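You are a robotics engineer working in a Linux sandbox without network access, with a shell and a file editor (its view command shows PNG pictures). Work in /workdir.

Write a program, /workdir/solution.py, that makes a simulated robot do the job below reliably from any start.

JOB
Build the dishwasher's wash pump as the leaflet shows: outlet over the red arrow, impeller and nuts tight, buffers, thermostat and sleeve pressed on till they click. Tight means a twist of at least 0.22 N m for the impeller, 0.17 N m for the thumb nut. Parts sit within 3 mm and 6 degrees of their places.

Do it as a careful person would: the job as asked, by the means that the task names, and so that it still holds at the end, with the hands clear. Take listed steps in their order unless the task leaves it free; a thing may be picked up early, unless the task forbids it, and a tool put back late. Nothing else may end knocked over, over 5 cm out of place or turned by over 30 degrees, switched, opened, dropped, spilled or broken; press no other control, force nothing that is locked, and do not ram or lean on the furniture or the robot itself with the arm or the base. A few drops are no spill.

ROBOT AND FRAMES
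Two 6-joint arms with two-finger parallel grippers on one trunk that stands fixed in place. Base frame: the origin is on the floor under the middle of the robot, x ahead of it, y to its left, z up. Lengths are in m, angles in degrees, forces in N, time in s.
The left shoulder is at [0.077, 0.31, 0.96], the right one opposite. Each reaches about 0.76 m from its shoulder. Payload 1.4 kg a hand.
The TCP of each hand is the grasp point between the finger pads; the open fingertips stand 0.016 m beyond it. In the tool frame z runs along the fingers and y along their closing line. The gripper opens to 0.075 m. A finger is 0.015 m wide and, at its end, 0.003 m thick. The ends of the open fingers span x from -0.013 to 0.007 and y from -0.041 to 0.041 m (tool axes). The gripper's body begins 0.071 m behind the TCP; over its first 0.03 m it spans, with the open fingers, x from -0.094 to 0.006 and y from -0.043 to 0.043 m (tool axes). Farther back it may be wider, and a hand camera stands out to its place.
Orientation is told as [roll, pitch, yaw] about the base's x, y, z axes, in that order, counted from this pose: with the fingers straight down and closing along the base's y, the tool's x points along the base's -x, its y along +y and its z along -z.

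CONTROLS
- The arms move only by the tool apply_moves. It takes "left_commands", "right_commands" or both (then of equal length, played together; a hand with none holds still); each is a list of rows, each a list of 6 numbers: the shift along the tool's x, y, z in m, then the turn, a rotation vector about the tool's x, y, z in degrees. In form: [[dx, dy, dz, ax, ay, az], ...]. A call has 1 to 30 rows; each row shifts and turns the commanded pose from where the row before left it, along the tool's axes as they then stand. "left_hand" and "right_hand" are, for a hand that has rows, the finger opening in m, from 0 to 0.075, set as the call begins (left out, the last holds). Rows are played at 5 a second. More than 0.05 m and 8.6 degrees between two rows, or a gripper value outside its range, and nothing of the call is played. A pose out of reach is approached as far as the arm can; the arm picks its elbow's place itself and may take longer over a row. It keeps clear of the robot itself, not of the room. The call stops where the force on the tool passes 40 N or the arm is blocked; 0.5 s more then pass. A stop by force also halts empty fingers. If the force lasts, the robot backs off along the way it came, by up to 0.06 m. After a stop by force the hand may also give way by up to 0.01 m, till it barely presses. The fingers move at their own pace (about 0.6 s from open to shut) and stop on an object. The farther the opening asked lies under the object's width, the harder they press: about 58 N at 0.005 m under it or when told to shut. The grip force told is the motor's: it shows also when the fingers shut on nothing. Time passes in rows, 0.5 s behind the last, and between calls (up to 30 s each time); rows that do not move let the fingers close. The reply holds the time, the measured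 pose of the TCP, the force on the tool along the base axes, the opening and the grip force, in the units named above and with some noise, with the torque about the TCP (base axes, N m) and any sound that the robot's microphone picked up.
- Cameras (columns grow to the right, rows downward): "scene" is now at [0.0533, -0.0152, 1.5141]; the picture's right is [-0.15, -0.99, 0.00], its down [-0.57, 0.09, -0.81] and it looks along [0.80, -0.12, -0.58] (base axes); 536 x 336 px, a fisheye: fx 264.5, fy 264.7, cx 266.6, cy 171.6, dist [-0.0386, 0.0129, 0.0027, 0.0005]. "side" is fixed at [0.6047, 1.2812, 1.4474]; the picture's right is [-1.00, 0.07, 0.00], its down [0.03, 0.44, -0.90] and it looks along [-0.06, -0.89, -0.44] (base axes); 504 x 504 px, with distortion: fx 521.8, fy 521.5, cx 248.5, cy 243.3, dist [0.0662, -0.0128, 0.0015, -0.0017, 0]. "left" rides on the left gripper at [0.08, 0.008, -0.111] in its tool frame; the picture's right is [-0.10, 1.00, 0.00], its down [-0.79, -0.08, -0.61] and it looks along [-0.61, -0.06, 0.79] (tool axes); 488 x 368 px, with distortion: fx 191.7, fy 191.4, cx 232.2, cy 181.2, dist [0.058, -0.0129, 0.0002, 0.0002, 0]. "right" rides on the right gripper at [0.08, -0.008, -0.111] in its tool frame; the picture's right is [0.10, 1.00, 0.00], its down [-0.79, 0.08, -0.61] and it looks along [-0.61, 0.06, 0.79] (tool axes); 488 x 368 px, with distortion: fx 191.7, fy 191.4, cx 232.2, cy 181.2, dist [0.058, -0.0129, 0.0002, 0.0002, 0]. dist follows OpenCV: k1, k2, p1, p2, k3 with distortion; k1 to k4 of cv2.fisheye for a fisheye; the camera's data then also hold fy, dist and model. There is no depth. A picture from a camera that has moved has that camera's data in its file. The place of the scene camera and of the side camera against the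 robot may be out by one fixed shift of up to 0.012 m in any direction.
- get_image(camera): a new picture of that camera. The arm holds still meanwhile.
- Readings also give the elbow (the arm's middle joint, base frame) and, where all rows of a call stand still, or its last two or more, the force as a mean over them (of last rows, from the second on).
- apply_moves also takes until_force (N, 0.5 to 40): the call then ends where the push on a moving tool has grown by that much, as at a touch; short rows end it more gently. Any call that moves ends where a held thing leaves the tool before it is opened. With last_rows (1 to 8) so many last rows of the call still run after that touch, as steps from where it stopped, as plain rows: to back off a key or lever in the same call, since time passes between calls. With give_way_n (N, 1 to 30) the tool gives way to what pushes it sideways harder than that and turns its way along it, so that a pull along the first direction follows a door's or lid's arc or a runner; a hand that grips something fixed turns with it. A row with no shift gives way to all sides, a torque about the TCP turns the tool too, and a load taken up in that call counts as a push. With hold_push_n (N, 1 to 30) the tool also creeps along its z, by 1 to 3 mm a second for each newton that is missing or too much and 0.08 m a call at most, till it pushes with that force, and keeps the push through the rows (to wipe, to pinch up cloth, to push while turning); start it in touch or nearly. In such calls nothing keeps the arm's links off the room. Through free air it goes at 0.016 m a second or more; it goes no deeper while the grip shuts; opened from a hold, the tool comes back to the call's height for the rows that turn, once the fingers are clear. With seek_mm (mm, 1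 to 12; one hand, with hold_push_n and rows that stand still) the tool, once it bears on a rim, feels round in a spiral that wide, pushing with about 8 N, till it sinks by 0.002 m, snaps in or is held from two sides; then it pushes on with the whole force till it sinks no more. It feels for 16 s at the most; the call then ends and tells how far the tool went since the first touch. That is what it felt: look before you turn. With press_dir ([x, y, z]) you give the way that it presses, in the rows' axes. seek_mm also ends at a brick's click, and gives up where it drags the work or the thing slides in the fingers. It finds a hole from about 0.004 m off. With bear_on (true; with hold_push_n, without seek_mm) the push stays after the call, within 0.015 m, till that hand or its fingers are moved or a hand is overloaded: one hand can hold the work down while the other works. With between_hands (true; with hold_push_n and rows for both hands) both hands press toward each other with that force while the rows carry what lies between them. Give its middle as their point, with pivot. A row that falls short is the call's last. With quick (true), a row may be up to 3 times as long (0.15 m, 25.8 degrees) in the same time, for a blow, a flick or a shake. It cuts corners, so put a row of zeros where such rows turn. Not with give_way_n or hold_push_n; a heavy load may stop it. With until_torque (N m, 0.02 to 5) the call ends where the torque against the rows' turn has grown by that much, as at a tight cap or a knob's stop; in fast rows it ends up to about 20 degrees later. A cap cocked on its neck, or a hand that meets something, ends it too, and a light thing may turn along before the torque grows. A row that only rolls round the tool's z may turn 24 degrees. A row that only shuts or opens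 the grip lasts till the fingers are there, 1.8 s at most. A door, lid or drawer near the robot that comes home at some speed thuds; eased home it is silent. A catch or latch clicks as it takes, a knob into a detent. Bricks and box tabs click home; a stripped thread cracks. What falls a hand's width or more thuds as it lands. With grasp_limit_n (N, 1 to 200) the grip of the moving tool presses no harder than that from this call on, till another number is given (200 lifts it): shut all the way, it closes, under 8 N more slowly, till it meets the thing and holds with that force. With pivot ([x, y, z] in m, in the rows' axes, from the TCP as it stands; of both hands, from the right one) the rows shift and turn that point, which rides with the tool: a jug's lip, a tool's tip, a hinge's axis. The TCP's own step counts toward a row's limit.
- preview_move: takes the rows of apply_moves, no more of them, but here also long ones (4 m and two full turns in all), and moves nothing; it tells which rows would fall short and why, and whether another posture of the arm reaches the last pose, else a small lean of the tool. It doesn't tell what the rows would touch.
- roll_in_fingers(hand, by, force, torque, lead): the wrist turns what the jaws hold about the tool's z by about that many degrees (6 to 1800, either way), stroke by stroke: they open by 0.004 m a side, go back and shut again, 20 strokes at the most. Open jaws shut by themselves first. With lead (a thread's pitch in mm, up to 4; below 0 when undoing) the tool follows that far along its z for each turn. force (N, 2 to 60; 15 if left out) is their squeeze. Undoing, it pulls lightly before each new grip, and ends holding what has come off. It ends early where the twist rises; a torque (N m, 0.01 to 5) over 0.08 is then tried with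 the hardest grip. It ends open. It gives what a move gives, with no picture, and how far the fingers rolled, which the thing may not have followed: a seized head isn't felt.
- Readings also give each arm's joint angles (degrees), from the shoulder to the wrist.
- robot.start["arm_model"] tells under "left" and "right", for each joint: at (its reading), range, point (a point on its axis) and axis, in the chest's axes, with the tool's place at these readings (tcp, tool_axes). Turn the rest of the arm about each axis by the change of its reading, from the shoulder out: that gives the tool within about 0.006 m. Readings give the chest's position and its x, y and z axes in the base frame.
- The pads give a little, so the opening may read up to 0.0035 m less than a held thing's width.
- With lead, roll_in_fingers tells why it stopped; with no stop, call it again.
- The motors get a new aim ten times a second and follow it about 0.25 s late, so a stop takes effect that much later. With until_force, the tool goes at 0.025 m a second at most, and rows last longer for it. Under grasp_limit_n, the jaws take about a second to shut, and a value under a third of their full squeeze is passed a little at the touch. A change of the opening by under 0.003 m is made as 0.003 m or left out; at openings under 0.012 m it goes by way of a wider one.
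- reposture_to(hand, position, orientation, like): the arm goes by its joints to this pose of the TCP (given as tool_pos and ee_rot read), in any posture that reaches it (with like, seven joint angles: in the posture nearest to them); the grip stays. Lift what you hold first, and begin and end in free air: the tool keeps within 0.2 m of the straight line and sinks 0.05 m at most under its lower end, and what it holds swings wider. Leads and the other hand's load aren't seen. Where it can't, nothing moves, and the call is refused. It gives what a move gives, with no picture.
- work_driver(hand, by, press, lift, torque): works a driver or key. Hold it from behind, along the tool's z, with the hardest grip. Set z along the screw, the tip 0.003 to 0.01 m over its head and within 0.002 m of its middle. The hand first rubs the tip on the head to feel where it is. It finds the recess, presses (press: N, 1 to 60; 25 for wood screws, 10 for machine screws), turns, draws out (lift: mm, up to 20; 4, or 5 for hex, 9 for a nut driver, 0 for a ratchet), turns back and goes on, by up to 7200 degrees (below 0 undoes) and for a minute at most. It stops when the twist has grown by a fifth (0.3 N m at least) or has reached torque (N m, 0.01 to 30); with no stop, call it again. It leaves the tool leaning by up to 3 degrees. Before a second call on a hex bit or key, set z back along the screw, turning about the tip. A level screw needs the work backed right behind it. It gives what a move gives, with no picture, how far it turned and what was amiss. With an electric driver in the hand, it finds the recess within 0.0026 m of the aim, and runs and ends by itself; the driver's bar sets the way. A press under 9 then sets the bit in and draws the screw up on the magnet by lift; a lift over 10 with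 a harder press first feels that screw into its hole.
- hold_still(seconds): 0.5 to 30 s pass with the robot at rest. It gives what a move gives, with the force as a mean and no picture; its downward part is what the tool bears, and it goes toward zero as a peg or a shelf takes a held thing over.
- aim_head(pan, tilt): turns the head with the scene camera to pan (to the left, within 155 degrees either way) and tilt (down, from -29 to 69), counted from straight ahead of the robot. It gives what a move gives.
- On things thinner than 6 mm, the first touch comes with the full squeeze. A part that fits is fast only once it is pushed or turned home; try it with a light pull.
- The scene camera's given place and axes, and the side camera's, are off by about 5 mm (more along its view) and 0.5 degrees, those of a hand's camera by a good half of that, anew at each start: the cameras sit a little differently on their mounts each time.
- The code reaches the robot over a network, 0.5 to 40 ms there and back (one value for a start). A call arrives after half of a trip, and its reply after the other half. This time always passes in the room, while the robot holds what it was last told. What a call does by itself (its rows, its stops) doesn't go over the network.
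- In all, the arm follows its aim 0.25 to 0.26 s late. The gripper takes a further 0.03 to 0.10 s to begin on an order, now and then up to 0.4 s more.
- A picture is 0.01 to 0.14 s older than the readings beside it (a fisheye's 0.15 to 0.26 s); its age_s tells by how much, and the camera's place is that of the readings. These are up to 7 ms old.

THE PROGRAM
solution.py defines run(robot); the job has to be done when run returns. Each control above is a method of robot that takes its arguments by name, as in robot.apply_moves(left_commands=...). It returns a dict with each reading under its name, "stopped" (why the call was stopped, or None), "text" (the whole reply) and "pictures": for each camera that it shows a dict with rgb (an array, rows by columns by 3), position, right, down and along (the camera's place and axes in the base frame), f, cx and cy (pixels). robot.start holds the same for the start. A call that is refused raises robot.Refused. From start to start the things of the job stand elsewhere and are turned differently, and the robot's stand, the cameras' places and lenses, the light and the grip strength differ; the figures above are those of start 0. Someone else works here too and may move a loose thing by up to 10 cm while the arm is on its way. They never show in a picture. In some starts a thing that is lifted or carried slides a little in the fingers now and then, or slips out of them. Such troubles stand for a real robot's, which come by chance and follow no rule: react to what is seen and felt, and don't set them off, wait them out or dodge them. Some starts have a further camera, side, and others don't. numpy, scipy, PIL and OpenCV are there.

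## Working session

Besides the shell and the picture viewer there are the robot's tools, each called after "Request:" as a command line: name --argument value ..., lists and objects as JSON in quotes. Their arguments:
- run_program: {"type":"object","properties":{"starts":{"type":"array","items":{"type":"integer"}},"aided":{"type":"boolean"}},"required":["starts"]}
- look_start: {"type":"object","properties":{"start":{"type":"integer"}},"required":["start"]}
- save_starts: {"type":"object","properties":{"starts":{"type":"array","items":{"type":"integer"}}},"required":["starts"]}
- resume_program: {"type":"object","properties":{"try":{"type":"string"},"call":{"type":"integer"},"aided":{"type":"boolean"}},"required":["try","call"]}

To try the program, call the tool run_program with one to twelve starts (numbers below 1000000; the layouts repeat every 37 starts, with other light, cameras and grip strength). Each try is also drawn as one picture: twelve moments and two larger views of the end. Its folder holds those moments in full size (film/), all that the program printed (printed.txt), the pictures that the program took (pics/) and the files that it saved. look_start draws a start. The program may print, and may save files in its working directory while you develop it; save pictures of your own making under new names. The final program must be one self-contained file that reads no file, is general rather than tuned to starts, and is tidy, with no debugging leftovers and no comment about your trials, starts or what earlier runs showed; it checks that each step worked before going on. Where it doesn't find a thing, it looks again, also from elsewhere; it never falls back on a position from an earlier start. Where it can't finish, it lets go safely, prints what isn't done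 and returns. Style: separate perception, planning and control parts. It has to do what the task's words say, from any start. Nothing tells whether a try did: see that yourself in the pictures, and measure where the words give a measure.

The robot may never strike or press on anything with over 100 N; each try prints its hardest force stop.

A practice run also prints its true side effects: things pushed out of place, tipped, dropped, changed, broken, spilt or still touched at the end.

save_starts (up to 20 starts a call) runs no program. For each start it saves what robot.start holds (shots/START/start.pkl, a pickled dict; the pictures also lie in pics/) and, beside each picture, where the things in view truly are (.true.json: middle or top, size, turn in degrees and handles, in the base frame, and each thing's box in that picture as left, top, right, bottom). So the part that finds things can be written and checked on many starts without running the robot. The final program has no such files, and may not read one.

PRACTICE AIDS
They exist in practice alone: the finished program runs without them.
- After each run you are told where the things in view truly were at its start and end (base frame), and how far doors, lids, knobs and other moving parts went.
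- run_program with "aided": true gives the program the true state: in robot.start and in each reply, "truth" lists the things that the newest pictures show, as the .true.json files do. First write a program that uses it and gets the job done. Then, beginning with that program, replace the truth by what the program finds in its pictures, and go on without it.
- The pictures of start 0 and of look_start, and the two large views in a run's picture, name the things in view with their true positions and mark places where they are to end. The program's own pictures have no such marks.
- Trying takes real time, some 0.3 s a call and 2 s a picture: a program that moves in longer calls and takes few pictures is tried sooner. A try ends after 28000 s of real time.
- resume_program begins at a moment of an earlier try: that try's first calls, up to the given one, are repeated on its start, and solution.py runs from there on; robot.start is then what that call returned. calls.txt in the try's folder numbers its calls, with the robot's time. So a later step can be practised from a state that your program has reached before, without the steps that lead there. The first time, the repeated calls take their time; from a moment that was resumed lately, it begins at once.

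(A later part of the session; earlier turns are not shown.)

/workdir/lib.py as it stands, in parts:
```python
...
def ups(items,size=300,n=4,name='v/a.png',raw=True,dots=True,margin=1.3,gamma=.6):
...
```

```bash
cd /workdir; for s in 15 7 3 2; do echo == $s; grep -E "STEP|TROUBLE|FAILED|RESULT|range|Error|File|END|poke|SOUND|THREADED|cut|motor now|dragged" runs/012_start$s/notes.txt | cut -c1-140 | head -64; done
```

```text
== 15
  45   60.3 dragged 122.01 125.02 14.48
  49   64.1 motor now [472.48 -43.43 740.  ]
  49   64.1 STEP 3 slinger 110.54 13.40
  59   73.1 TROUBLE the slinger slipped out of the fingers
  65   84.2 SOUND heard thud
  91  117.9 TROUBLE the slinger is not to be found
 122  161.7 TROUBLE the slinger is not to be found
 141  183.3 TROUBLE no hand can bring the slinger to its place
 145  190.5 TROUBLE no hand can bring the slinger to its place
 149  194.7 TROUBLE no hand can bring the slinger to its place
 153  198.8 TROUBLE no hand can bring the slinger to its place
 157  203.0 TROUBLE no hand can bring the slinger to its place
 161  207.2 TROUBLE no hand can bring the slinger to its place
 161  207.2 FAILED 3 no hand can bring the slinger to its place
 165  211.3 STEP 4 seal plate 313.70 39.18
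 193  237.3 THREADED seal plate
 210  250.6 RESULT seal plate merit 0.67 [ 0.16 -0.69  0.85] [ 0.08 -0.15 -0.02] z 62.85
 210  250.6 STEP 5 seal seat 394.76 43.34
 239  276.9 THREADED seal seat
 254  288.5 RESULT seal seat merit 0.48 [-0.45 -0.5   0.68] [ 0.34 -0.51 -0.  ] z 67.18
 254  288.5 STEP 6 spring seal 477.78 48.09
 277  311.6 THREADED spring seal
 300  335.7 RESULT spring seal merit 0.71 [ 0.48 -0.39 18.93] [-0.9   1.05 -0.01] z 97.43
 336  381.9 RESULT spring seal merit 0.56 [ 0.78 -0.35 16.45] [0.37 0.54 0.  ] z 94.95
 371  421.8 RESULT spring seal merit 0.61 [ 0.14 -0.31  0.01] [1.21 0.2  0.01] z 78.51
 371  421.8 STEP 7 impeller 810.04 58.23
 384  438.4 cut stopped in row 5 (right hand): the held thing left the tool; the commanded pose is now the measured one []
 385  439.1 TROUBLE stopped in row 5 (right hand): the held thing left the tool; the commanded pose is now the measured one
 427  498.1 THREADED impeller
 429  500.1 range -100.00 20.00
 503  636.6 RESULT impeller merit 0.63 [ 0.75 -0.66  0.21] [0.26 0.01 0.  ] z 92.71
 503  636.6 STEP 8 gasket 1318.90 73.98
 540  671.2 RESULT gasket merit 0.61 [-0.98  0.07  5.84] [-1.82  0.59  0.01] z 72.97
 540  671.2 poke gasket left lean 22.35
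 563  691.7 RESULT gasket merit 0.45 [-0.49  0.56  5.41] [2.45 2.12 0.03] z 72.54
 563  691.7 poke gasket right lean 14.29
 589  720.2 RESULT gasket merit 0.64 [-1.23 -1.39  2.83] [-1.39 -0.12  0.01] z 69.96
 589  720.2 poke gasket left lean 22.77
 616  753.0 RESULT gasket merit 0.46 [-0.51 -0.73  1.33] [2.62 2.03 0.04] z 68.45
 616  753.0 poke gasket right lean 14.46
 638  782.0 RESULT gasket merit 0.63 [-1.07 -0.89  1.85] [-1.01  0.98 -0.  ] z 68.97
 639  786.5 END 1591.34 90.91
== 7
  40   57.6 dragged 120.65 121.95 14.58
  44   61.4 motor now [406.14  81.86 740.03]
  44   61.4 STEP 4 seal plate 104.70 13.58
  71   89.2 THREADED seal plate
  91  105.1 RESULT seal plate merit 0.68 [-0.17 -0.78  0.63] [ 0.07 -0.08  0.11] z 62.63
  91  105.1 STEP 11 housing 185.46 17.94
 107  126.1 SOUND heard thud
 107  126.1 cut stopped in row 7 (right hand): the held thing left the tool; the commanded pose is now the measured one []
 109  127.6 TROUBLE stopped in row 7 (right hand): the held thing left the tool; the commanded pose is now the measured one
 151  170.7 THREADED housing
 163  179.7 RESULT housing merit 0.40 [-0.01 -0.34 -3.42] [ 0.14 -0.24  0.37] z 67.08
 183  205.6 RESULT housing merit 0.49 [ 0.31 -0.26 -3.61] [ 0.04 -0.13  0.7 ] z 66.89
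 204  227.0 RESULT housing merit 0.49 [ 0.01 -0.7  -3.41] [ 0.08 -0.14  0.72] z 67.09
 228  251.3 RESULT housing merit 0.49 [-0.25 -0.99 -3.37] [ 0.   -0.09 -0.16] z 67.13
 248  271.7 RESULT housing merit 0.51 [-0.25 -1.24 -3.62] [ 0.03 -0.13  0.07] z 66.88
 269  293.4 RESULT housing merit 0.48 [-0.22 -1.2  -3.63] [-0.02 -0.18  0.11] z 66.87
 289  314.2 RESULT housing merit 0.49 [-0.03 -0.91 -3.66] [ 0.1  -0.22  0.19] z 66.84
 309  335.9 RESULT housing merit 0.49 [-0.08 -1.   -3.65] [-0.03 -0.18  0.15] z 66.85
 309  335.9 FAILED 11 the housing does not get home
 314  343.1 END 724.69 49.37
== 3
  35   51.3 dragged 120.22 119.96 14.21
  39   55.1 motor now [462.44  20.11 740.01]
  39   55.1 STEP 0 buffer 92.48 11.92
  72   85.6 THREADED buffer
  78   92.8 SOUND heard snap
  87   98.7 RESULT buffer merit 0.56 [ 0.11 -0.29  1.84] [-3.37  5.32  0.17] z 10.14
  87   98.7 poke buffer left lean 20.78
 108  126.5 cut stopped in row 4 (left hand): the arm was blocked (hand on something outside); the commanded pose is now the measured one []
 109  127.2 TROUBLE stopped in row 4 (left hand): the arm was blocked (hand on something outside); the commanded pose is now the measured on
 114  136.6 poke buffer left lean 15.52
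 134  162.2 cut stopped in row 4 (left hand): the arm was blocked (hand on something outside); the commanded pose is now the measured one []
 135  163.0 TROUBLE stopped in row 4 (left hand): the arm was blocked (hand on something outside); the commanded pose is now the measured on
 140  172.4 poke buffer left lean 13.40
 161  198.9 cut stopped in row 4 (left hand): the arm was blocked (hand on something outside); the commanded pose is now the measured one []
 162  199.6 TROUBLE stopped in row 4 (left hand): the arm was blocked (hand on something outside); the commanded pose is now the measured on
 167  209.2 poke buffer left lean 13.04
 188  235.6 cut stopped in row 4 (left hand): the arm was blocked (hand on something outside); the commanded pose is now the measured one []
 189  236.3 TROUBLE stopped in row 4 (left hand): the arm was blocked (hand on something outside); the commanded pose is now the measured on
 194  245.7 poke buffer left lean 8.36
 214  271.0 cut stopped in row 4 (left hand): the arm was blocked (hand on something outside); the commanded pose is now the measured one []
 215  271.7 TROUBLE stopped in row 4 (left hand): the arm was blocked (hand on something outside); the commanded pose is now the measured on
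 220  281.1 poke buffer left lean 8.92
 238  305.5 cut stopped in row 4 (left hand): the arm was blocked (hand on something outside); the commanded pose is now the measured one []
 239  306.3 TROUBLE stopped in row 4 (left hand): the arm was blocked (hand on something outside); the commanded pose is now the measured on
 244  315.8 poke buffer left lean 8.98
 266  342.7 cut stopped in row 4 (left hand): the arm was blocked (hand on something outside); the commanded pose is now the measured one []
 267  343.4 TROUBLE stopped in row 4 (left hand): the arm was blocked (hand on something outside); the commanded pose is now the measured on
 272  353.3 poke buffer left lean 9.03
 291  378.1 cut stopped in row 4 (left hand): the arm was blocked (hand on something outside); the commanded pose is now the measured one []
 292  378.8 TROUBLE stopped in row 4 (left hand): the arm was blocked (hand on something outside); the commanded pose is now the measured on
 292  378.8 FAILED 0 stopped in row 4 (left hand): the arm was blocked (hand on something outside); the commanded pose is now the measured o
 297  388.4 STEP 1 buffer 553.02 33.35
 310  412.8 SOUND heard pop
 327  430.5 THREADED buffer
 333  437.8 SOUND heard snap
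 342  443.3 RESULT buffer merit 0.54 [ 1.15 -0.12  0.08] [-0.94  3.68  0.01] z 8.38
 342  443.3 STEP 2 capacitor 644.95 39.40
 374  483.8 THREADED capacitor
 386  493.0 RESULT capacitor merit 0.42 [-0.74  2.03 -0.24] [-1.76 -0.67  0.01] z 8.06
 386  493.0 STEP 4 seal plate 727.91 45.31
 418  525.3 THREADED seal plate
 434  538.1 RESULT seal plate merit 0.69 [-0.89  0.04  0.61] [-0.08  0.15 -0.  ] z 62.61
 434  538.1 STEP 8 gasket 815.20 50.52
 466  568.1 RESULT gasket merit 0.49 [ 0.67 -0.67  5.49] [-1.78 -1.47 -0.01] z 72.66
 466  568.1 poke gasket left lean 16.83
 487  586.4 RESULT gasket merit 0.70 [0.85 0.02 4.29] [ 2.97 -0.36  0.03] z 71.44
 487  586.4 poke gasket right lean 16.02
 512  614.0 RESULT gasket merit 0.65 [-0.79 -0.61  2.56] [-2.    1.45  0.03] z 69.73
 512  614.0 poke gasket left lean 14.70
 540  646.8 RESULT gasket merit 0.52 [-0.37 -0.28  0.52] [ 1.72  1.17 -0.01] z 67.69
 540  646.8 STEP 9 heater tube 1006.34 64.53
 573  679.8 THREADED heater tube
 583  686.7 RESULT heater tube merit 0.68 [-0.03  0.06 -0.65] [0.59 0.4  0.  ] z 66.51
 583  686.7 STEP 10 guide ring 1082.70 69.98
 616  716.6 THREADED guide ring
 627  724.7 RESULT guide ring merit 0.67 [-0.21  0.43 -0.14] [-0.07 -0.32  0.  ] z 89.05
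 627  724.7 STEP 11 housing 1163.39 75.67
 651  752.5 TROUBLE the motor is not where it was
 652  754.5 TROUBLE there is no place to set the housing down
 652  754.5 TROUBLE there is no place to set the housing down
 652  754.5 TROUBLE there is no place to set the housing down
 652  754.5 TROUBLE there is no place to set the housing down
 652  754.5 TROUBLE there is no place to set the housing down
 652  754.5 TROUBLE there is no place to set the housing down
== 2
  32   49.1 dragged 89.29 88.95 12.95
  36   52.8 motor now [401.67   2.08 740.01]
  36   52.8 STEP 0 buffer 86.34 14.39
  62   80.1 THREADED buffer
  69   88.6 SOUND heard snap
  78   94.1 RESULT buffer merit 0.45 [ 0.1  -0.24  0.61] [ 2.46  1.37 -0.03] z 8.91
  78   94.1 STEP 3 slinger 169.08 19.77
  91  108.4 TROUBLE the slinger slipped out of the fingers
  96  116.9 SOUND heard thud, thud, thud
 122  150.0 TROUBLE the slinger is not to be found
 153  192.2 TROUBLE the slinger is not to be found
 184  234.5 TROUBLE the slinger is not to be found
 225  287.2 TROUBLE the slinger is not to be found
 256  329.6 TROUBLE the slinger is not to be found
 287  372.3 TROUBLE the slinger is not to be found
 318  415.0 TROUBLE the slinger is not to be found
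 359  469.5 TROUBLE the slinger is not to be found
 359  469.5 FAILED 3 the slinger is not to be found
 363  476.1 STEP 4 seal plate 690.88 81.66
 394  505.8 THREADED seal plate
 411  519.5 RESULT seal plate merit 0.61 [-0.97 -0.03  1.53] [ 0.2  -0.21  0.19] z 63.53
 411  519.5 STEP 5 seal seat 768.25 87.35
 444  550.3 THREADED seal seat
 459  561.9 RESULT seal seat merit 0.44 [0.   0.1  1.34] [-0.33  0.68 -0.  ] z 67.84
 459  561.9 STEP 6 spring seal 850.30 92.82
 490  592.2 THREADED spring seal
 513  616.1 RESULT spring seal merit 0.69 [ 0.1  -0.26 18.9 ] [ 0.05 -0.12 -0.  ] z 97.40
 547  659.3 RESULT spring seal merit 0.57 [ 0.02  0.41 17.25] [0.05 0.27 0.  ] z 95.75
 583  699.2 RESULT spring seal merit 0.65 [-0.1   0.71 -0.13] [ 0.67 -2.59 -0.03] z 78.37
 583  699.2 STEP 7 impeller 1180.77 103.81
 614  731.3 THREADED impeller
 616  733.2 range -120.00 60.00
 661  842.6 cut stopped in row 5 (left hand): the held thing left the tool; the commanded pose is now the measured one []
 662  843.3 TROUBLE stopped in row 5 (left hand): the held thing left the tool; the commanded pose is now the measured one
 694  889.2 TROUBLE the impeller is not to be found
 725  933.5 TROUBLE the impeller is not to be found
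 756  977.8 TROUBLE the impeller is not to be found
 787 1022.8 TROUBLE the impeller is not to be found
 818 1067.6 TROUBLE the impeller is not to be found
 849 1112.6 TROUBLE the impeller is not to be found
 880 1157.1 TROUBLE the impeller is not to be found
 911 1201.5 TROUBLE the impeller is not to be found
 911 1201.5 FAILED 7 the impeller is not to be found
 916 1209.1 END 1946.44 180.39
```

```bash
cd /workdir && awk '$1>=49 && $1<=66' runs/012_start15/notes.txt | grep -v creep | cut -c1-170; awk '$1>=78 && $1<=97' runs/012_start2/notes.txt | grep -v creep| cut -c1-170; python - <<'EOF'
from lib import *
ups([('012_start15',range(50,61)),('012_start2',range(79,92))],size=220,n=6)
EOF
```

```text
  49   64.1 look right {motor:0.65}
  49   64.1 motor now [472.48 -43.43 740.  ]
  49   64.1 STEP 3 slinger 110.54 13.40
  49   64.1 plan slinger left 19.46 motor lean 22.00
  51   66.7 look left {slinger:0.63}
  53   68.2 look left {slinger:0.54}
  56   70.8 at grip slinger [ 0.82 -0.09 -0.02] [0.18 0.06 0.2 ]
  57   72.0 gripped slinger 12.90 2.40
  59   73.1 look left {slinger:0.10}
  59   73.1 TROUBLE the slinger slipped out of the fingers
  65   84.2 SOUND heard thud
  66   84.2 look left {}
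  78   94.1 look right {buffer:0.29}
  78   94.1 RESULT buffer merit 0.45 [ 0.1  -0.24  0.61] [ 2.46  1.37 -0.03] z 8.91
  78   94.1 STEP 3 slinger 169.08 19.77
  78   94.1 plan slinger left 21.69 motor lean 15.00
  80  100.1 look left {slinger:0.54}
  82  101.4 look left {slinger:0.38}
  88  106.3 at grip slinger [ 2.18  0.79 -0.6 ] [-0.01 -0.2   1.24]
  89  107.3 gripped slinger 13.70 2.20
  91  108.4 look left {slinger:0.11}
  91  108.4 TROUBLE the slinger slipped out of the fingers
  96  116.9 SOUND heard thud, thud, thud
  97  116.9 look left {}
```

View /workdir/v/a.png

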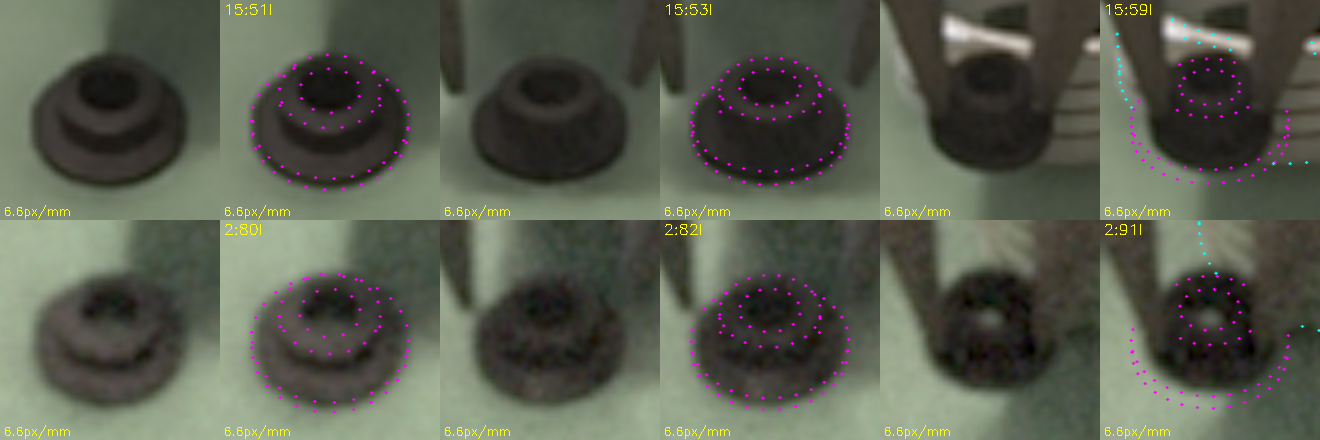

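```bash
cd /workdir && wc -l src/*.py && cat src/a_geometry.py src/b_models.py src/c_world.py
```

```text
   199 src/a_geometry.py
   235 src/b_models.py
   217 src/c_world.py
   252 src/d_vision.py
    36 src/dev.py
   271 src/e_find.py
   409 src/f_plan.py
   149 src/g_control.py
   169 src/h_moves.py
   344 src/i_skills.py
   245 src/j_job.py
    61 src/xlib.py
  2587 total
"""Assembles the dishwasher's wash pump with two arms.

Lengths are in mm and angles in radians, except where a name or a comment says degrees.
Poses are 4 x 4 matrices; a twist is (shift of the origin, turn).

Parts of the file: geometry, models, perception, planning, control, skills, the job.
"""
import itertools
from collections import namedtuple

import cv2
import numpy as np
from scipy.spatial import ConvexHull, cKDTree
from scipy.spatial.transform import Rotation

# =============================================================================================
# Geometry and kinematics
# =============================================================================================

DEG = np.pi / 180
X, Y, Z = np.eye(3)
SIGN = {'left': 1, 'right': -1}
OTHER = {'left': 'right', 'right': 'left'}
FINGERS_DOWN = np.diag([-1., 1., -1.])
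JOINT_AXES = (Z, Y, Y, Y, X, Z)
LINKS = np.array([(20, 0, 0), (0, 0, 264), (245, 0, 60), (0, 0, -74), (0, 0, 0), (-44, 0, -166.3)])
JOINT_LOW = np.array([-130, -85, -60, -176, -86, -116]) * DEG
JOINT_HIGH = np.array([130, 100, 84, -3, 86, 116]) * DEG
STRETCH = 507.0  # from the shoulder to the wrist, with the elbow still a little bent


class Trouble(Exception):
    """A step did not work out."""


class Crowded(Trouble):
    """The robot found no room for a move."""


def norm(vectors):
    return np.sqrt(np.sum(np.square(vectors), axis=-1))


def skew(v):
    return np.array([[0, -v[2], v[1]], [v[2], 0, -v[0]], [-v[1], v[0], 0]])


def rotation(vector):
    return cv2.Rodrigues(np.array(vector, float))[0]


def rotation_vector(matrix):
    return Rotation.from_matrix(matrix).as_rotvec()


def pose(place=(0, 0, 0), axes=None):
    result = np.eye(4)
    result[:3, 3] = place
    if axes is not None:
        result[:3, :3] = axes
    return result


def turned(vector):
    return pose(axes=rotation(vector))


def inverse(a):
    return pose(-a[:3, :3].T @ a[:3, 3], a[:3, :3].T)


def transform(a, points):
    return np.asarray(points, float) @ a[:3, :3].T + a[:3, 3]


def raised(a, height):
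    return pose(Z * height) @ a


def between(a, b, share):
    turn = rotation_vector(b[:3, :3] @ a[:3, :3].T)
    return pose(a[:3, 3] + share * (b[:3, 3] - a[:3, 3]), rotation(turn * share) @ a[:3, :3])


def difference(goal, a):
    """Shift and turn that bring pose a to the goal."""
    return np.r_[goal[:3, 3] - a[:3, 3], rotation_vector(goal[:3, :3] @ a[:3, :3].T)]


def twist_at(point):
    """Matrix that expresses a twist as the shift of the given point and the turn."""
    result = np.eye(6)
    result[:3, 3:] = -skew(point)
    return result


def wrap(angle):
    return (angle + np.pi) % (2 * np.pi) - np.pi


def polar(radius, angle, height=0.):
    angle = np.asarray(angle, float)
    return np.stack([radius * np.cos(angle), radius * np.sin(angle), height + 0 * angle], -1)


def ring(radius, height=0., count=10):
    return polar(radius, np.arange(count) * 2 * np.pi / count, height)


def bearing(vector):
    return np.arctan2(vector[1], vector[0])


def tilt_of(a):
    return np.arccos(np.clip(a[2, 2], -1, 1))


def hand_axes(heading, lean):
    """Tool axes for fingers that point down and lean forward, toward the heading."""
    return rotation(Z * heading) @ rotation(-Y * lean) @ FINGERS_DOWN


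def shoulder(side):
    return np.array([60., 300. * SIGN[side], 960.])


def chain(side, q):
    """Tool pose, joint places and joint axes for joint angles q."""
    place, axes = shoulder(side), np.eye(3)
    places, directions = np.empty((6, 3)), np.empty((6, 3))
    for k in range(6):
        places[k], directions[k] = place, axes @ JOINT_AXES[k]
        axes = axes @ rotation(JOINT_AXES[k] * q[k])
        place = place + axes @ LINKS[k]
    return pose(place, axes @ FINGERS_DOWN), places, directions


def forward(side, q):
    return chain(side, q)[0]


def jacobian(side, q, point=None):
    """Shift of a point that rides with the tool (the TCP if none), and turn, for each joint."""
    tool, places, directions = chain(side, q)
    point = tool[:3, 3] if point is None else point
    return np.vstack([np.cross(directions, point - places).T, directions.T])


def solve_joints(side, tool):
    """Joint angles for a tool pose, and how far it lies inside the arm's range (about mm)."""
    axes = tool[:3, :3] @ FINGERS_DOWN
    wrist = tool[:3, 3] - axes @ LINKS[5] - shoulder(side)
    swing = bearing(wrist)
    axes = rotation(-Z * swing) @ axes
    pitch, sway = np.arctan2(axes[0, 2], axes[2, 2]), -np.arcsin(np.clip(axes[1, 2], -1, 1))
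    roll = bearing((rotation(Y * pitch) @ rotation(X * sway)).T @ axes[:, 0])
    out = np.hypot(*wrist[:2]) - LINKS[0, 0] - LINKS[3, 2] * np.sin(pitch)
    up = wrist[2] - LINKS[3, 2] * np.cos(pitch)
    upper, lower, span = norm(LINKS[1]), norm(LINKS[2]), np.hypot(out, up)
    bend = np.arccos(np.clip((span ** 2 - upper ** 2 - lower ** 2) / (2 * upper * lower), -1, 1))
    lift = np.arctan2(out, up) - np.arctan2(lower * np.sin(bend), upper + lower * np.cos(bend))
    elbow = bend - np.arctan2(LINKS[2, 0], LINKS[2, 2])
    q = np.array([swing, lift, elbow, pitch - lift - elbow, sway, roll])
    return q, min(STRETCH - span, np.min(np.minimum(q - JOINT_LOW, JOINT_HIGH - q)) / DEG)


def gravity_torques(side, q):
    """Rough torques (N m) that the arm's own weight puts on its joints."""
    tool, places, directions = chain(side, q)
    masses = ((1, (places[1] + places[2]) / 2, 1.0), (2, (places[2] + places[3]) / 2, 0.9),
              (2, places[3], 0.4), (5, transform(tool, (-30, 0, -130)), 1.1))
    torques = np.zeros(6)
    for last, centre, kilograms in masses:
        arm = centre - places[:last + 1]
        axes = directions[:last + 1]
        torques[:last + 1] += kilograms * 9.81e-3 * (arm[:, 0] * axes[:, 1] - arm[:, 1] * axes[:, 0])
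    return torques


def reported_tool(reply, side):
    axes = Rotation.from_euler('xyz', reply[side + '_ee_rot'], degrees=True).as_matrix()
    return pose(np.multiply(reply[side + '_tool_pos'], 1000), axes @ FINGERS_DOWN)


def reported_joints(reply, side):
    """Joint angles that agree best with both the rounded tool pose and the rounded angles."""
    a, s = reply[side + '_joint angles'], SIGN[side]
    q = np.array([-s * a[0], a[1], a[3] - 90, a[4] - 90, s * (a[5] - 90), s * a[6]]) * DEG
    weights = np.repeat([.6, 1 / DEG], 3)
    slope = jacobian(side, q) * weights[:, None]
    miss = difference(reported_tool(reply, side), forward(side, q)) * weights
    return q + np.linalg.solve(slope.T @ slope + np.eye(6) / DEG ** 2, slope.T @ miss)


def reported_camera(picture):
    axes = np.column_stack([picture['right'], picture['down'], picture['along']])
    return pose(np.multiply(picture['position'], 1000), Rotation.from_matrix(axes).as_matrix())


# =============================================================================================
# Models of the parts, the bench and the gripper
# =============================================================================================

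BEVEL = .2
# Edges that the cameras look for: T top outer, t top inner, B bottom outer, S side outline.
Tube = namedtuple('Tube', 'inner outer bottom top edges x y', defaults=('', 0., 0.))
# A line counts only from the side that `facing` points to, if that is given.
Line = namedtuple('Line', 'start end facing', defaults=(None,))


class Shape:
    """A rigid thing made of upright tubes and straight lines, standing on its own z = 0."""

    def __init__(self, tubes, lines=(), folds=0, limbs=()):
        self.tubes, self.lines = list(tubes), list(lines)
        self.limbs = limbs  # further shapes, each with its pose in this one
        self.folds = folds  # looks alike this many times in a full turn; 0 if it is round
        self.solids = np.array([t[:4] + t[5:] for t in self.tubes], float).reshape(-1, 6)
        self.cloud = self._surface_points()
        self.height = self.cloud[:, 2].max()
        self.radius = norm(self.cloud[:, :2]).max()
        self.middle = Z * self.height / 2

    def _surface_points(self, step=4.):
        points = []
        for t in self.tubes:
            angles = np.linspace(0, 2 * np.pi, int(2 * np.pi * t.outer / step) + 5, endpoint=False)
            levels = np.linspace(t.top, t.bottom, int((t.top - t.bottom) / (2 * step)) + 2)
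            rings = [(t.outer, z) for z in levels]
            rings += [(r, t.top) for r in np.arange(t.inner, t.outer - 1, 2 * step)]
            points += [polar(r, angles, z) + (t.x, t.y, 0) for r, z in rings]
        for line in self.lines:
            count = int(norm(np.subtract(line.end, line.start)) / step) + 2
            points.append(np.linspace(line.start, line.end, count))
        return np.concatenate(points + [transform(at, limb.cloud) for at, limb in self.limbs])

    def edges(self, eye, step):
        """Points and tangents along the edges as seen from the eye, `step` radians apart."""
        points, tangents = [np.empty((0, 3))], [np.empty((0, 3))]

        def add_line(start, end):
            start, along = np.array(start, float), np.subtract(end, start)
            sight = start + along / 2 - eye
            count = int(np.clip(norm(np.cross(along, sight)) / (sight @ sight) / step, 1, 60))
            points.append(start + np.outer((np.arange(count) + .5) / count, along))
            tangents.append(np.tile(along / norm(along), (count, 1)))

        for t in self.tubes:
            centre = np.array([t.x, t.y, 0.])
            for mark, radius, z in (('T', t.outer, t.top - BEVEL), ('t', t.inner, t.top - BEVEL),
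                                    ('B', t.outer, t.bottom + BEVEL)):
                if mark in t.edges:
                    count = np.clip(5.5 * radius / norm(centre + Z * z - eye) / step, 8, 120)
                    angles = np.linspace(0, 2 * np.pi, int(count), endpoint=False)
                    points.append(polar(radius, angles, z) + centre)
                    tangents.append(polar(1, angles + np.pi / 2))
            if 'S' in t.edges and norm((eye - centre)[:2]) > t.outer:
                spread = np.arccos(t.outer / norm((eye - centre)[:2]))
                for foot in polar(t.outer, bearing(eye - centre) + np.array([-spread, spread])):
                    add_line(centre + foot + Z * t.bottom, centre + foot + Z * t.top)
        for line in self.lines:
            if line.facing is None or (eye - line.start) @ line.facing > 0:
                add_line(line.start, line.end)
        for at, limb in self.limbs:
            own_points, own_tangents = limb.edges(transform(inverse(at), eye), step)
            points.append(transform(at, own_points))
            tangents.append(own_tangents @ at[:3, :3].T)
        return np.concatenate(points), np.concatenate(tangents)

    def hides(self, points, eye, skin=.35):
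        """Which of the points does this shape hide from the eye?"""
        inner, outer, bottom, top, x, y = self.solids.T
        ray = eye - points
        rise = np.where(abs(ray[:, 2:]) < 1e-6, 1e-6, ray[:, 2:])
        low, high = (bottom + skin - points[:, 2:]) / rise, (top - skin - points[:, 2:]) / rise
        enter, leave = np.maximum(np.minimum(low, high), 0), np.minimum(np.maximum(low, high), 1)
        dx, dy = points[:, :1] - x, points[:, 1:2] - y
        a = ray[:, :1] ** 2 + ray[:, 1:2] ** 2 + 1e-9
        b, c = dx * ray[:, :1] + dy * ray[:, 1:2], dx ** 2 + dy ** 2
        nearest, first, last = ((a * s + 2 * b) * s + c for s in
                                (np.minimum(np.maximum(-b / a, enter), leave), enter, leave))
        bore = np.where(inner > 0, (inner + skin) ** 2, -1)
        hidden = np.any((leave > enter) & (nearest < (outer - skin) ** 2)
                        & (np.maximum(first, last) > bore), axis=1)
        for at, limb in self.limbs:
            hidden |= limb.hides(transform(inverse(at), points), transform(inverse(at), eye))
        return hidden


class Hull:
    """A convex piece of the gripper."""

    def __init__(self, corners):
        self.corners = np.array(corners, float)
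        planes = np.unique(ConvexHull(self.corners).equations.round(5), axis=0)
        self.normals, self.offsets = planes[:, :3], planes[:, 3]

    def distance(self, points):
        return np.max(points @ self.normals.T + self.offsets, axis=1)

    def hides(self, points, eye, skin):
        start = points @ self.normals.T + self.offsets - skin
        end = self.normals @ eye + self.offsets - skin
        crossing = start / np.where(abs(start - end) < 1e-9, 1e-9, start - end)
        enter = np.max(np.where(start > 0, np.where(end < 0, crossing, 2), 0), axis=1)
        leave = np.min(np.where((start <= 0) & (end > 0), crossing, 1), axis=1)
        return enter < leave


def box(xs, ys, zs):
    return Hull(list(itertools.product(xs, ys, zs)))


def slab_outline(half, bottom, top, corner):
    """The outline of a flat rectangular thing: the foot of near sides, the top of far ones."""
    lines = []
    for outward, along in ((X, Y), (-X, Y), (Y, X), (-Y, X)):
        middle, reach = outward * (*half, 0), along * (*half, 0) - along * corner
        lines += [Line(middle - reach + Z * z, middle + reach + Z * z, outward * way)
                  for z, way in ((bottom, 1), (top, -1))]
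    return lines


TABLE_HEIGHT = 740.
TRAY_FLOOR, TRAY_RIM = 4., 10.7
TRAYS = {'left tray': (-6.5, 290.5, 0), 'right tray': (-6.5, -291., 0)}  # in the bench's frame
TRAY_HALF = (157.5, 129.)
TRAY_OUTLINE = slab_outline(TRAY_HALF, 0, TRAY_RIM, 12)
HOLDER = (-45.5, 31.)  # the thermostat's stand on the right tray
TABLE_FRONT, TABLE_SIDE = -205., 570.
LEAFLET_FOOT, LEAFLET_SIDE, LEAFLET_TOP = 165., 340., 280.

STUDS = [tuple(p[:2]) for p in polar(56., np.array([0, 120, 240]) * DEG)]
PINS = [(-52., -85.7), (-52., 85.7)]
CUP, SOCKET = (40.2, 81.9), (-34., 0.)
ARROW = [(46.5, -56.7, 8.3), (53.3, -91.8, 8.3), (26.5, -68.3, 8.3)]
BASE_HALF, BASE_TOP = (80., 110.), 8.3
OUTLET = pose(Z * 29, rotation(Z * -60.5 * DEG) @ rotation(Y * 90 * DEG))

SHAPES = {
    'left tray': Shape([Tube(0, 20, TRAY_FLOOR, 12, '', 94.5, -72.5)], TRAY_OUTLINE, folds=1),
    'right tray': Shape([Tube(4, 7, TRAY_FLOOR, 14, '', *HOLDER)], TRAY_OUTLINE, folds=1),
    'motor': Shape(
        [Tube(38.2, 45, 48, 62, 'TtS'), Tube(0, 43, 8, 51), Tube(0, 4, 51, 102.7, 'TS'),
         Tube(15.6, 17, BASE_TOP, 29.1, 'TtBS', *CUP)]
        + [Tube(0, 3.9, BASE_TOP, 20.6, 'TBS', *pin) for pin in PINS]
        + [Tube(0, 9.5, 47.6, 51.7, 'T', *stud) for stud in STUDS]
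        + [Tube(0, 2.47, 51.7, 128.1, 'TS', *stud) for stud in STUDS],
        slab_outline(BASE_HALF, 0, BASE_TOP, 4)
        + [Line(ARROW[k - 1], ARROW[k]) for k in range(3)], folds=1),
    'buffer': Shape([Tube(4.2, 11, 0, 1, 'B'), Tube(4.2, 11.7, 1, 5.5, 'TBS'), Tube(0, 11, 5.5, 12.7),
< truncated lines 366-374 >
...]),
    'spring seal': Shape([Tube(4.5, 11.5, 10.8, 14.2, 'TtBS'), Tube(4.5, 9.7, 0, 4, 'BS'),
                          Tube(4.5, 10.2, 4, 10.8), Tube(4.5, 11.2, 5, 9.8)]),
    'impeller': Shape([Tube(4.3, 26, 0, 4.2, 'TB'), Tube(15, 26, 13.9, 17.2, 'TtB'),
                       Tube(15, 22, 4.2, 13.9)]),
    'gasket': Shape([Tube(40.3, 45.5, 1.8, 2.2, 'Tt'), Tube(41.2, 44.7, 0, 4)]),
    'heater tube': Shape([Tube(32, 36, 0, 27.8, 'TtBS')]),
    'guide ring': Shape([Tube(28, 30.9, 0, 5.4, 'B'), Tube(28, 36, 5.4, 8.4, 'TB'),
                         Tube(28, 31.05, 8.4, 20.2, 'Tt')]),
    'housing': Shape(
        [Tube(0, 45.7, 0, 43.3, 'BS'), Tube(0, 46.05, 43.3, 47, 'T'), Tube(12.05, 14.5, 47, 74, 'TtBS'),
         Tube(4.95, 6.9, 47, 61.1, 'tBS', *SOCKET)]
        + [Tube(3.4, 9.4, 40, 47.7, 'TtB', *stud) for stud in STUDS],
        folds=1, limbs=[(OUTLET, Shape([Tube(0, 13.1, 46, 76.8, 'TS')]))]),
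    'nut': Shape([Tube(3.1, 12, 5, 14, 'TtBS'), Tube(3.1, 6.9, 0, 5, 'BS')]),
    'sleeve': Shape([Tube(15.7, 23, 0, 3.5, 'TB'), Tube(15.7, 18.9, 3.5, 39.6, 'TtS')]),
    'thermostat': Shape([Tube(0, 3.95, 0, 9, 'BS'), Tube(0, 7, 9, 25.6, 'TBS'), Tube(0, 4.5, 25.6, 27)]),
    'clamp ring': Shape([Tube(20, 22, 0, 11.9, 'TtBS')]),
}

# A ring of points on a part with its colour, and by how much (log) its brightness may vary.
Patch = namedtuple('Patch', 'radius height colour gloss', defaults=(.3,))
WHITE, BLACK, BRASS = (215, 203, 188), (33, 31, 28), (150, 105, 36)
PAINT = {
    'buffer': [Patch(5, 19.5, (112, 106, 106))],
    'capacitor': [Patch(12.8, 52, WHITE), Patch(9, 52, (60, 55, 55), .45)],
    'slinger': [Patch(9.8, 3, BLACK)],
    'seal plate': [Patch(25, 4.5, WHITE)],
    'seal seat': [Patch(7.2, 12, (238, 228, 218), .2)],
    'spring seal': [Patch(8, 14, (138, 127, 113), .35)],
    'impeller': [Patch(20, 17, (225, 205, 148))],
    'gasket': [Patch(43, 3, (165, 85, 55), .4)],
    'heater tube': [Patch(34, 28, (190, 182, 172), .35)],
    'guide ring': [Patch(29.5, 20, (55, 76, 120), .35)],
    'housing': [Patch(22, 47, (66, 62, 60))],
    'nut': [Patch(8, 14, BRASS, .5)],
    'sleeve': [Patch(17, 38, BLACK)],
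    'thermostat': [Patch(2.5, 17, (160, 52, 46), .4), Patch(.8, 4, (160, 120, 50), .6)],
    'clamp ring': [Patch(21, 12, (130, 128, 118), .5)],
}
PARTS = list(PAINT) + ['buffer', 'nut', 'nut']
GASKET_RAILS = 8.

FULL_OPENING = 75.
# Cuts through a finger: z, far x, near x, thickness.
FINGER_CUTS = [(16.5, -7, 6, 1.8), (6, -13, 7, 3.3), (-9, -22, 7, 4.8), (-27, -40, 7, 11),
               (-48, -93, 7, 22), (-71, -93, 7, 22)]
FINGER = [Hull([(x, y, z) for z, far, near, thick in FINGER_CUTS[a:b]
                for x in (far, near) for y in (0, thick)]) for a, b in ((0, 3), (2, 4), (3, 6))]
PALM = [box((-94, 8), (-50, 50), (-86, -63)),
        Hull([p + (-44, 0, 0) for z in (-86, -200) for p in polar(33, np.arange(8) * 45 * DEG, z)])]
CAMERA_MOUNT = [box((-14, 76), (-16, 16), (-130, -113)), box((72, 110), (-22, 22), (-135, -100))]
# The outline of the open fingers as the left hand's own camera sees it.
FINGER_OUTLINES = [
    [(0.4, 37.89, 16.8), (-6.6, 37.99, 16.3), (-12.6, 37.42, 6.3), (-21.6, 37.2, -8.7), (-39.6, 38.69, -26.7)],
    [(6.9, 39.36, 15.3), (6.9, 43.45, -8.2), (6.9, 46.84, -19.2), (6.9, 54.09, -36.0)],
    [(3.4, -37.99, 16.8), (-6.6, -38.04, 16.3), (-12.6, -37.35, 6.3), (-21.6, -36.83, -8.7), (-39.6, -38.47, -26.7)],
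    [(6.9, -39.28, 15.3), (6.9, -43.36, -8.2), (6.9, -46.87, -19.2), (6.9, -54.09, -36.0)],
    [(5.4, 6.6, -63.2), (5.4, 21.6, -63.2)],
    [(6.4, -2.4, -74.1), (6.4, -15.4, -74.1)]]


def finger_outline(side):
    mirror = np.array([1, SIGN[side], 1])
    return Shape([], [Line(mirror * a, mirror * b) for outline in FINGER_OUTLINES
                      for a, b in zip(outline, outline[1:])])


def gripper_pieces(opening, with_camera=True):
    """The gripper's hulls, each with the pose that takes tool coordinates into its own."""
    fingers = [(hull, pose(-Y * opening / 2, np.diag([1, s, 1])))
               for s in (1, -1) for hull in FINGER]
    return fingers + [(hull, pose()) for hull in PALM + CAMERA_MOUNT * with_camera]


# =============================================================================================
# Perception: one Kalman filter holds the arms' errors and the poses of all things
# =============================================================================================

def spread(across, up, tilt, turn):
    """Standard deviations of a pose, from mm and degrees."""
    return np.array([across, across, up, tilt * DEG, tilt * DEG, turn * DEG])


SLIDE = np.array([.7, .05, .7, .1 * DEG, 2 * DEG, .1 * DEG])  # of a thing between the fingers


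class Node:
    """A frame whose pose within its parent is estimated; a thing, if it has a shape."""

    def __init__(self, world, name, parent, local, deviation, shape=None):
        self.name, self.parent, self.local, self.shape = name, parent, local, shape
        self.slots = world.reserve(deviation)
        self.misses = 0  # pictures in a row that should have shown the thing and did not
        self.votes = 0.  # evidence for each of the turns in which the thing looks nearly alike

    def locate(self, state, known):
        """The pose in the room, and how its twist depends on the state."""
        if self not in known:
            above, slope = (self.parent.locate(state, known) if self.parent
                            else (pose(), np.zeros((6, len(state)))))
            here, slope = above @ self.corrected(state), slope.copy()
            slope[:, self.slots] += twist_at(-here[:3, 3]) @ np.kron(np.eye(2), above[:3, :3])
            known[self] = here, slope
        return known[self]

    def corrected(self, state):
        error = state[self.slots]
        return pose(self.local[:3, 3] + error[:3], rotation(error[3:]) @ self.local[:3, :3])


class Hand:
    """The true tool frame: the joint readings plus offsets, sag, backlash and a wandering rest."""

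    SLACK = np.array([.12, .08, .08, .15, .15, .15]) * DEG

    def __init__(self, world, side, trunk):
        self.side, self.parent = side, None
        self.mounting = Node(world, 'shoulder', trunk, pose(shoulder(side)), spread(2, 2, .4, .1))
        self.offset = world.reserve(np.array([1, 1, 1.2, 2.5, 2.5, 2.5]) * DEG)
        self.sag = world.reserve(np.array([.001, .05, .06, .3, .3, .1]) * DEG,
                                 np.array([0, .07, .07, .4, .4, .2]) * DEG)
        self.backlash = world.reserve(np.array([.08, .04, .04, .08, .08, .08]) * DEG,
                                      np.array([-.15, -.02, 0, -.05, -.1, -.1]) * DEG)
        self.slack = world.reserve(self.SLACK)
        self.q, self.sense, self.load = np.zeros(6), np.zeros(6), np.zeros(6)
        self.opening = self.width = FULL_OPENING  # now, and when it last took hold
        self.fingers = Node(world, 'fingers', self, pose(), np.zeros(6), finger_outline(side))

    def bend(self, state, q):
        """True joint angles less the readings."""
        return (state[self.offset] + state[self.sag] * (gravity_torques(self.side, q) + self.load)
                + state[self.backlash] * self.sense + state[self.slack])

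    def base(self, state, known):
        above, slope = self.mounting.locate(state, known)
        return above @ pose(-shoulder(self.side)), slope

    def locate(self, state, known):
        if self not in known:
            base, slope = self.base(state, known)
            tool, places, axes = chain(self.side, self.q + self.bend(state, self.q))
            axes, slope = axes @ base[:3, :3].T, slope.copy()
            joints = np.vstack([np.cross(transform(base, places), axes).T, axes.T])
            torques = gravity_torques(self.side, self.q) + self.load
            for slots, factor in ((self.offset, 1), (self.sag, torques),
                                  (self.backlash, self.sense), (self.slack, 1)):
                slope[:, slots] += joints * factor
            known[self] = base @ tool, slope
        return known[self]


class World:
    """What is known about the robot and the things, with its uncertainty."""

    def __init__(self, start):
        self.state, self.covariance, self.known = np.zeros(0), np.zeros((0, 0)), {}
        self.trunk = Node(self, 'trunk', None, pose(Z * 960), spread(1, 4, .7, 1.5))
        self.floor = Node(self, 'floor', self.trunk, pose(-Z * 960), spread(0, 0, 0, 0))
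        self.hands = {side: Hand(self, side, self.floor) for side in SIGN}
        self.cameras = {'scene': Node(self, 'scene', self.floor, pose(), spread(8, 8, .7, .7))}
        for side, hand in self.hands.items():
            mount = inverse(reported_tool(start, side)) @ reported_camera(start['pictures'][side])
            self.cameras[side] = Node(self, side, hand, mount, spread(2.4, 2.6, .25, .25))
        self.bench = Node(self, 'bench', None, pose(), np.zeros(6))
        self.things = []
        self.trays, self.motor = [self.add(name) for name in TRAYS], self.add('motor')
        self.parts = [self.add(name) for name in PARTS]

    def reserve(self, deviation, mean=0.):
        first, count = len(self.state), len(deviation)
        self.state = np.r_[self.state, np.zeros(count) + mean]
        self.covariance = np.pad(self.covariance, (0, count))
        self.covariance[first:, first:] = np.diag(np.square(deviation))
        self.known = {}
        return slice(first, first + count)

    def pose(self, node):
        return node.locate(self.state, self.known)[0]

    def place(self, node):
        return self.pose(node)[:3, 3]

    def relative(self, node, base):
        return inverse(self.pose(base)) @ self.pose(node)

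    def doubt(self, node, base):
        """Standard deviation (mm) of a node's place relative to another, in the worst direction."""
        slope = node.locate(self.state, self.known)[1] - base.locate(self.state, self.known)[1]
        slope = twist_at(self.place(node))[:3] @ slope
        return np.sqrt(np.linalg.eigvalsh(slope @ self.covariance @ slope.T)[-1])

    def family(self, node):
        """A node with all that rides on it."""
        return [node] + [member for thing in self.things if thing.parent is node
                         for member in self.family(thing)]

    def found(self):
        return [thing for thing in self.things if thing.parent is not None]

    def lay(self, thing, there, deviation):
        """Takes a thing to lie on the bench at this pose in the room."""
        self.put(thing, self.bench, inverse(self.pose(self.bench)) @ there, deviation)

    def snapshot(self):
        return (self.state.copy(), self.covariance.copy(),
                [(thing, thing.parent, thing.local) for thing in self.things])

    def restore(self, snapshot):
        self.state, self.covariance, self.known = snapshot[0].copy(), snapshot[1].copy(), {}
        for thing, parent, local in snapshot[2]:
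            thing.parent, thing.local = parent, local

    def correct(self, state, covariance):
        self.state, self.covariance, self.known = state, (covariance + covariance.T) / 2, {}
        for thing in self.things:
            thing.local = thing.corrected(state)
            state[thing.slots] = 0

    def put(self, node, parent, local, deviation):
        """Forgets what was known of a node's pose and gives it this one."""
        node.parent, node.local, self.known = parent, local, {}
        self.state[node.slots] = 0
        self.covariance[node.slots] = self.covariance[:, node.slots] = 0
        self.loosen(node, deviation)

    def loosen(self, node, deviation):
        self.covariance[node.slots, node.slots] += np.diag(np.square(deviation))

    def attach(self, node, parent):
        """From now on the node rides with another parent."""
        here, slope = node.locate(self.state, self.known)
        above, parent_slope = parent.locate(self.state, self.known)
        change = np.eye(len(self.state))
        change[node.slots] = (np.kron(np.eye(2), above[:3, :3].T) @ twist_at(here[:3, 3])
                              @ (slope - parent_slope))
        node.parent, node.local = parent, inverse(above) @ here
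        self.state[node.slots] = 0
        self.correct(self.state, change @ self.covariance @ change.T)

    def measure(self, rows, misses, deviation):
        """Kalman update with linear measurements: rows @ change of state = misses."""
        shared = self.covariance @ rows.T
        gain = shared @ np.linalg.inv(rows @ shared + np.diag(np.square(deviation)))
        self.correct(self.state + gain @ misses, self.covariance - gain @ shared.T)

    def constrain(self, node, base, goal, axes, deviation):
        """Uses contact: in the chosen axes of the base, the node has the goal's pose."""
        above = self.pose(base)
        slope = node.locate(self.state, self.known)[1] - base.locate(self.state, self.known)[1]
        slope = np.kron(np.eye(2), above[:3, :3].T) @ twist_at(self.place(node)) @ slope
        self.measure(slope[axes], difference(goal, self.relative(node, base))[axes], deviation)

    def joints_moved(self, side, q, sense, opening):
        """Takes new joint readings; the farther an arm moves, the less its slack is known."""
        hand = self.hands[side]
        step = np.maximum(abs(q - hand.q) - .15 * DEG, 0)
        kept = np.exp(-step.sum() / .5 - .05 * (step > 0) - .15 * abs(sense - hand.sense))
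        hand.q, hand.sense, hand.opening, self.known = q, sense, opening, {}
        self.state[hand.slack] *= kept
        self.covariance[hand.slack] *= kept[:, None]
        self.covariance[:, hand.slack] *= kept
        self.covariance[hand.slack, hand.slack] += np.diag((1 - kept ** 2) * Hand.SLACK ** 2)

    def arm_frame(self, side):
        return self.hands[side].base(self.state, self.known)[0]

    def joints_for(self, side, tool, near=None):
        """The readings at which a hand truly has this pose, and the margin to the arm's limits."""
        local = inverse(self.arm_frame(side)) @ tool
        q, margin = solve_joints(side, local)
        q = q - self.hands[side].bend(self.state, q if near is None else near)
        return q, min(margin + 3, solve_joints(side, forward(side, q))[1])

    def tool_at(self, side, q):
        return self.arm_frame(side) @ forward(side, q + self.hands[side].bend(self.state, q))

    def add(self, name):
        """A thing that has not been found yet."""
        self.things.append(Node(self, name, None, pose(), np.zeros(6), SHAPES[name]))
        return self.things[-1]

    def tray_margin(self, points):
        """How far points lie inside the outline of the nearest tray."""
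        inside = [TRAY_HALF - abs(transform(inverse(self.pose(tray)), points)[..., :2])
                  for tray in self.trays]
        return np.min(inside, axis=-1).max(axis=0)

    def support_height(self, points):
        return TABLE_HEIGHT + TRAY_FLOOR * (self.tray_margin(points) > 0)
```

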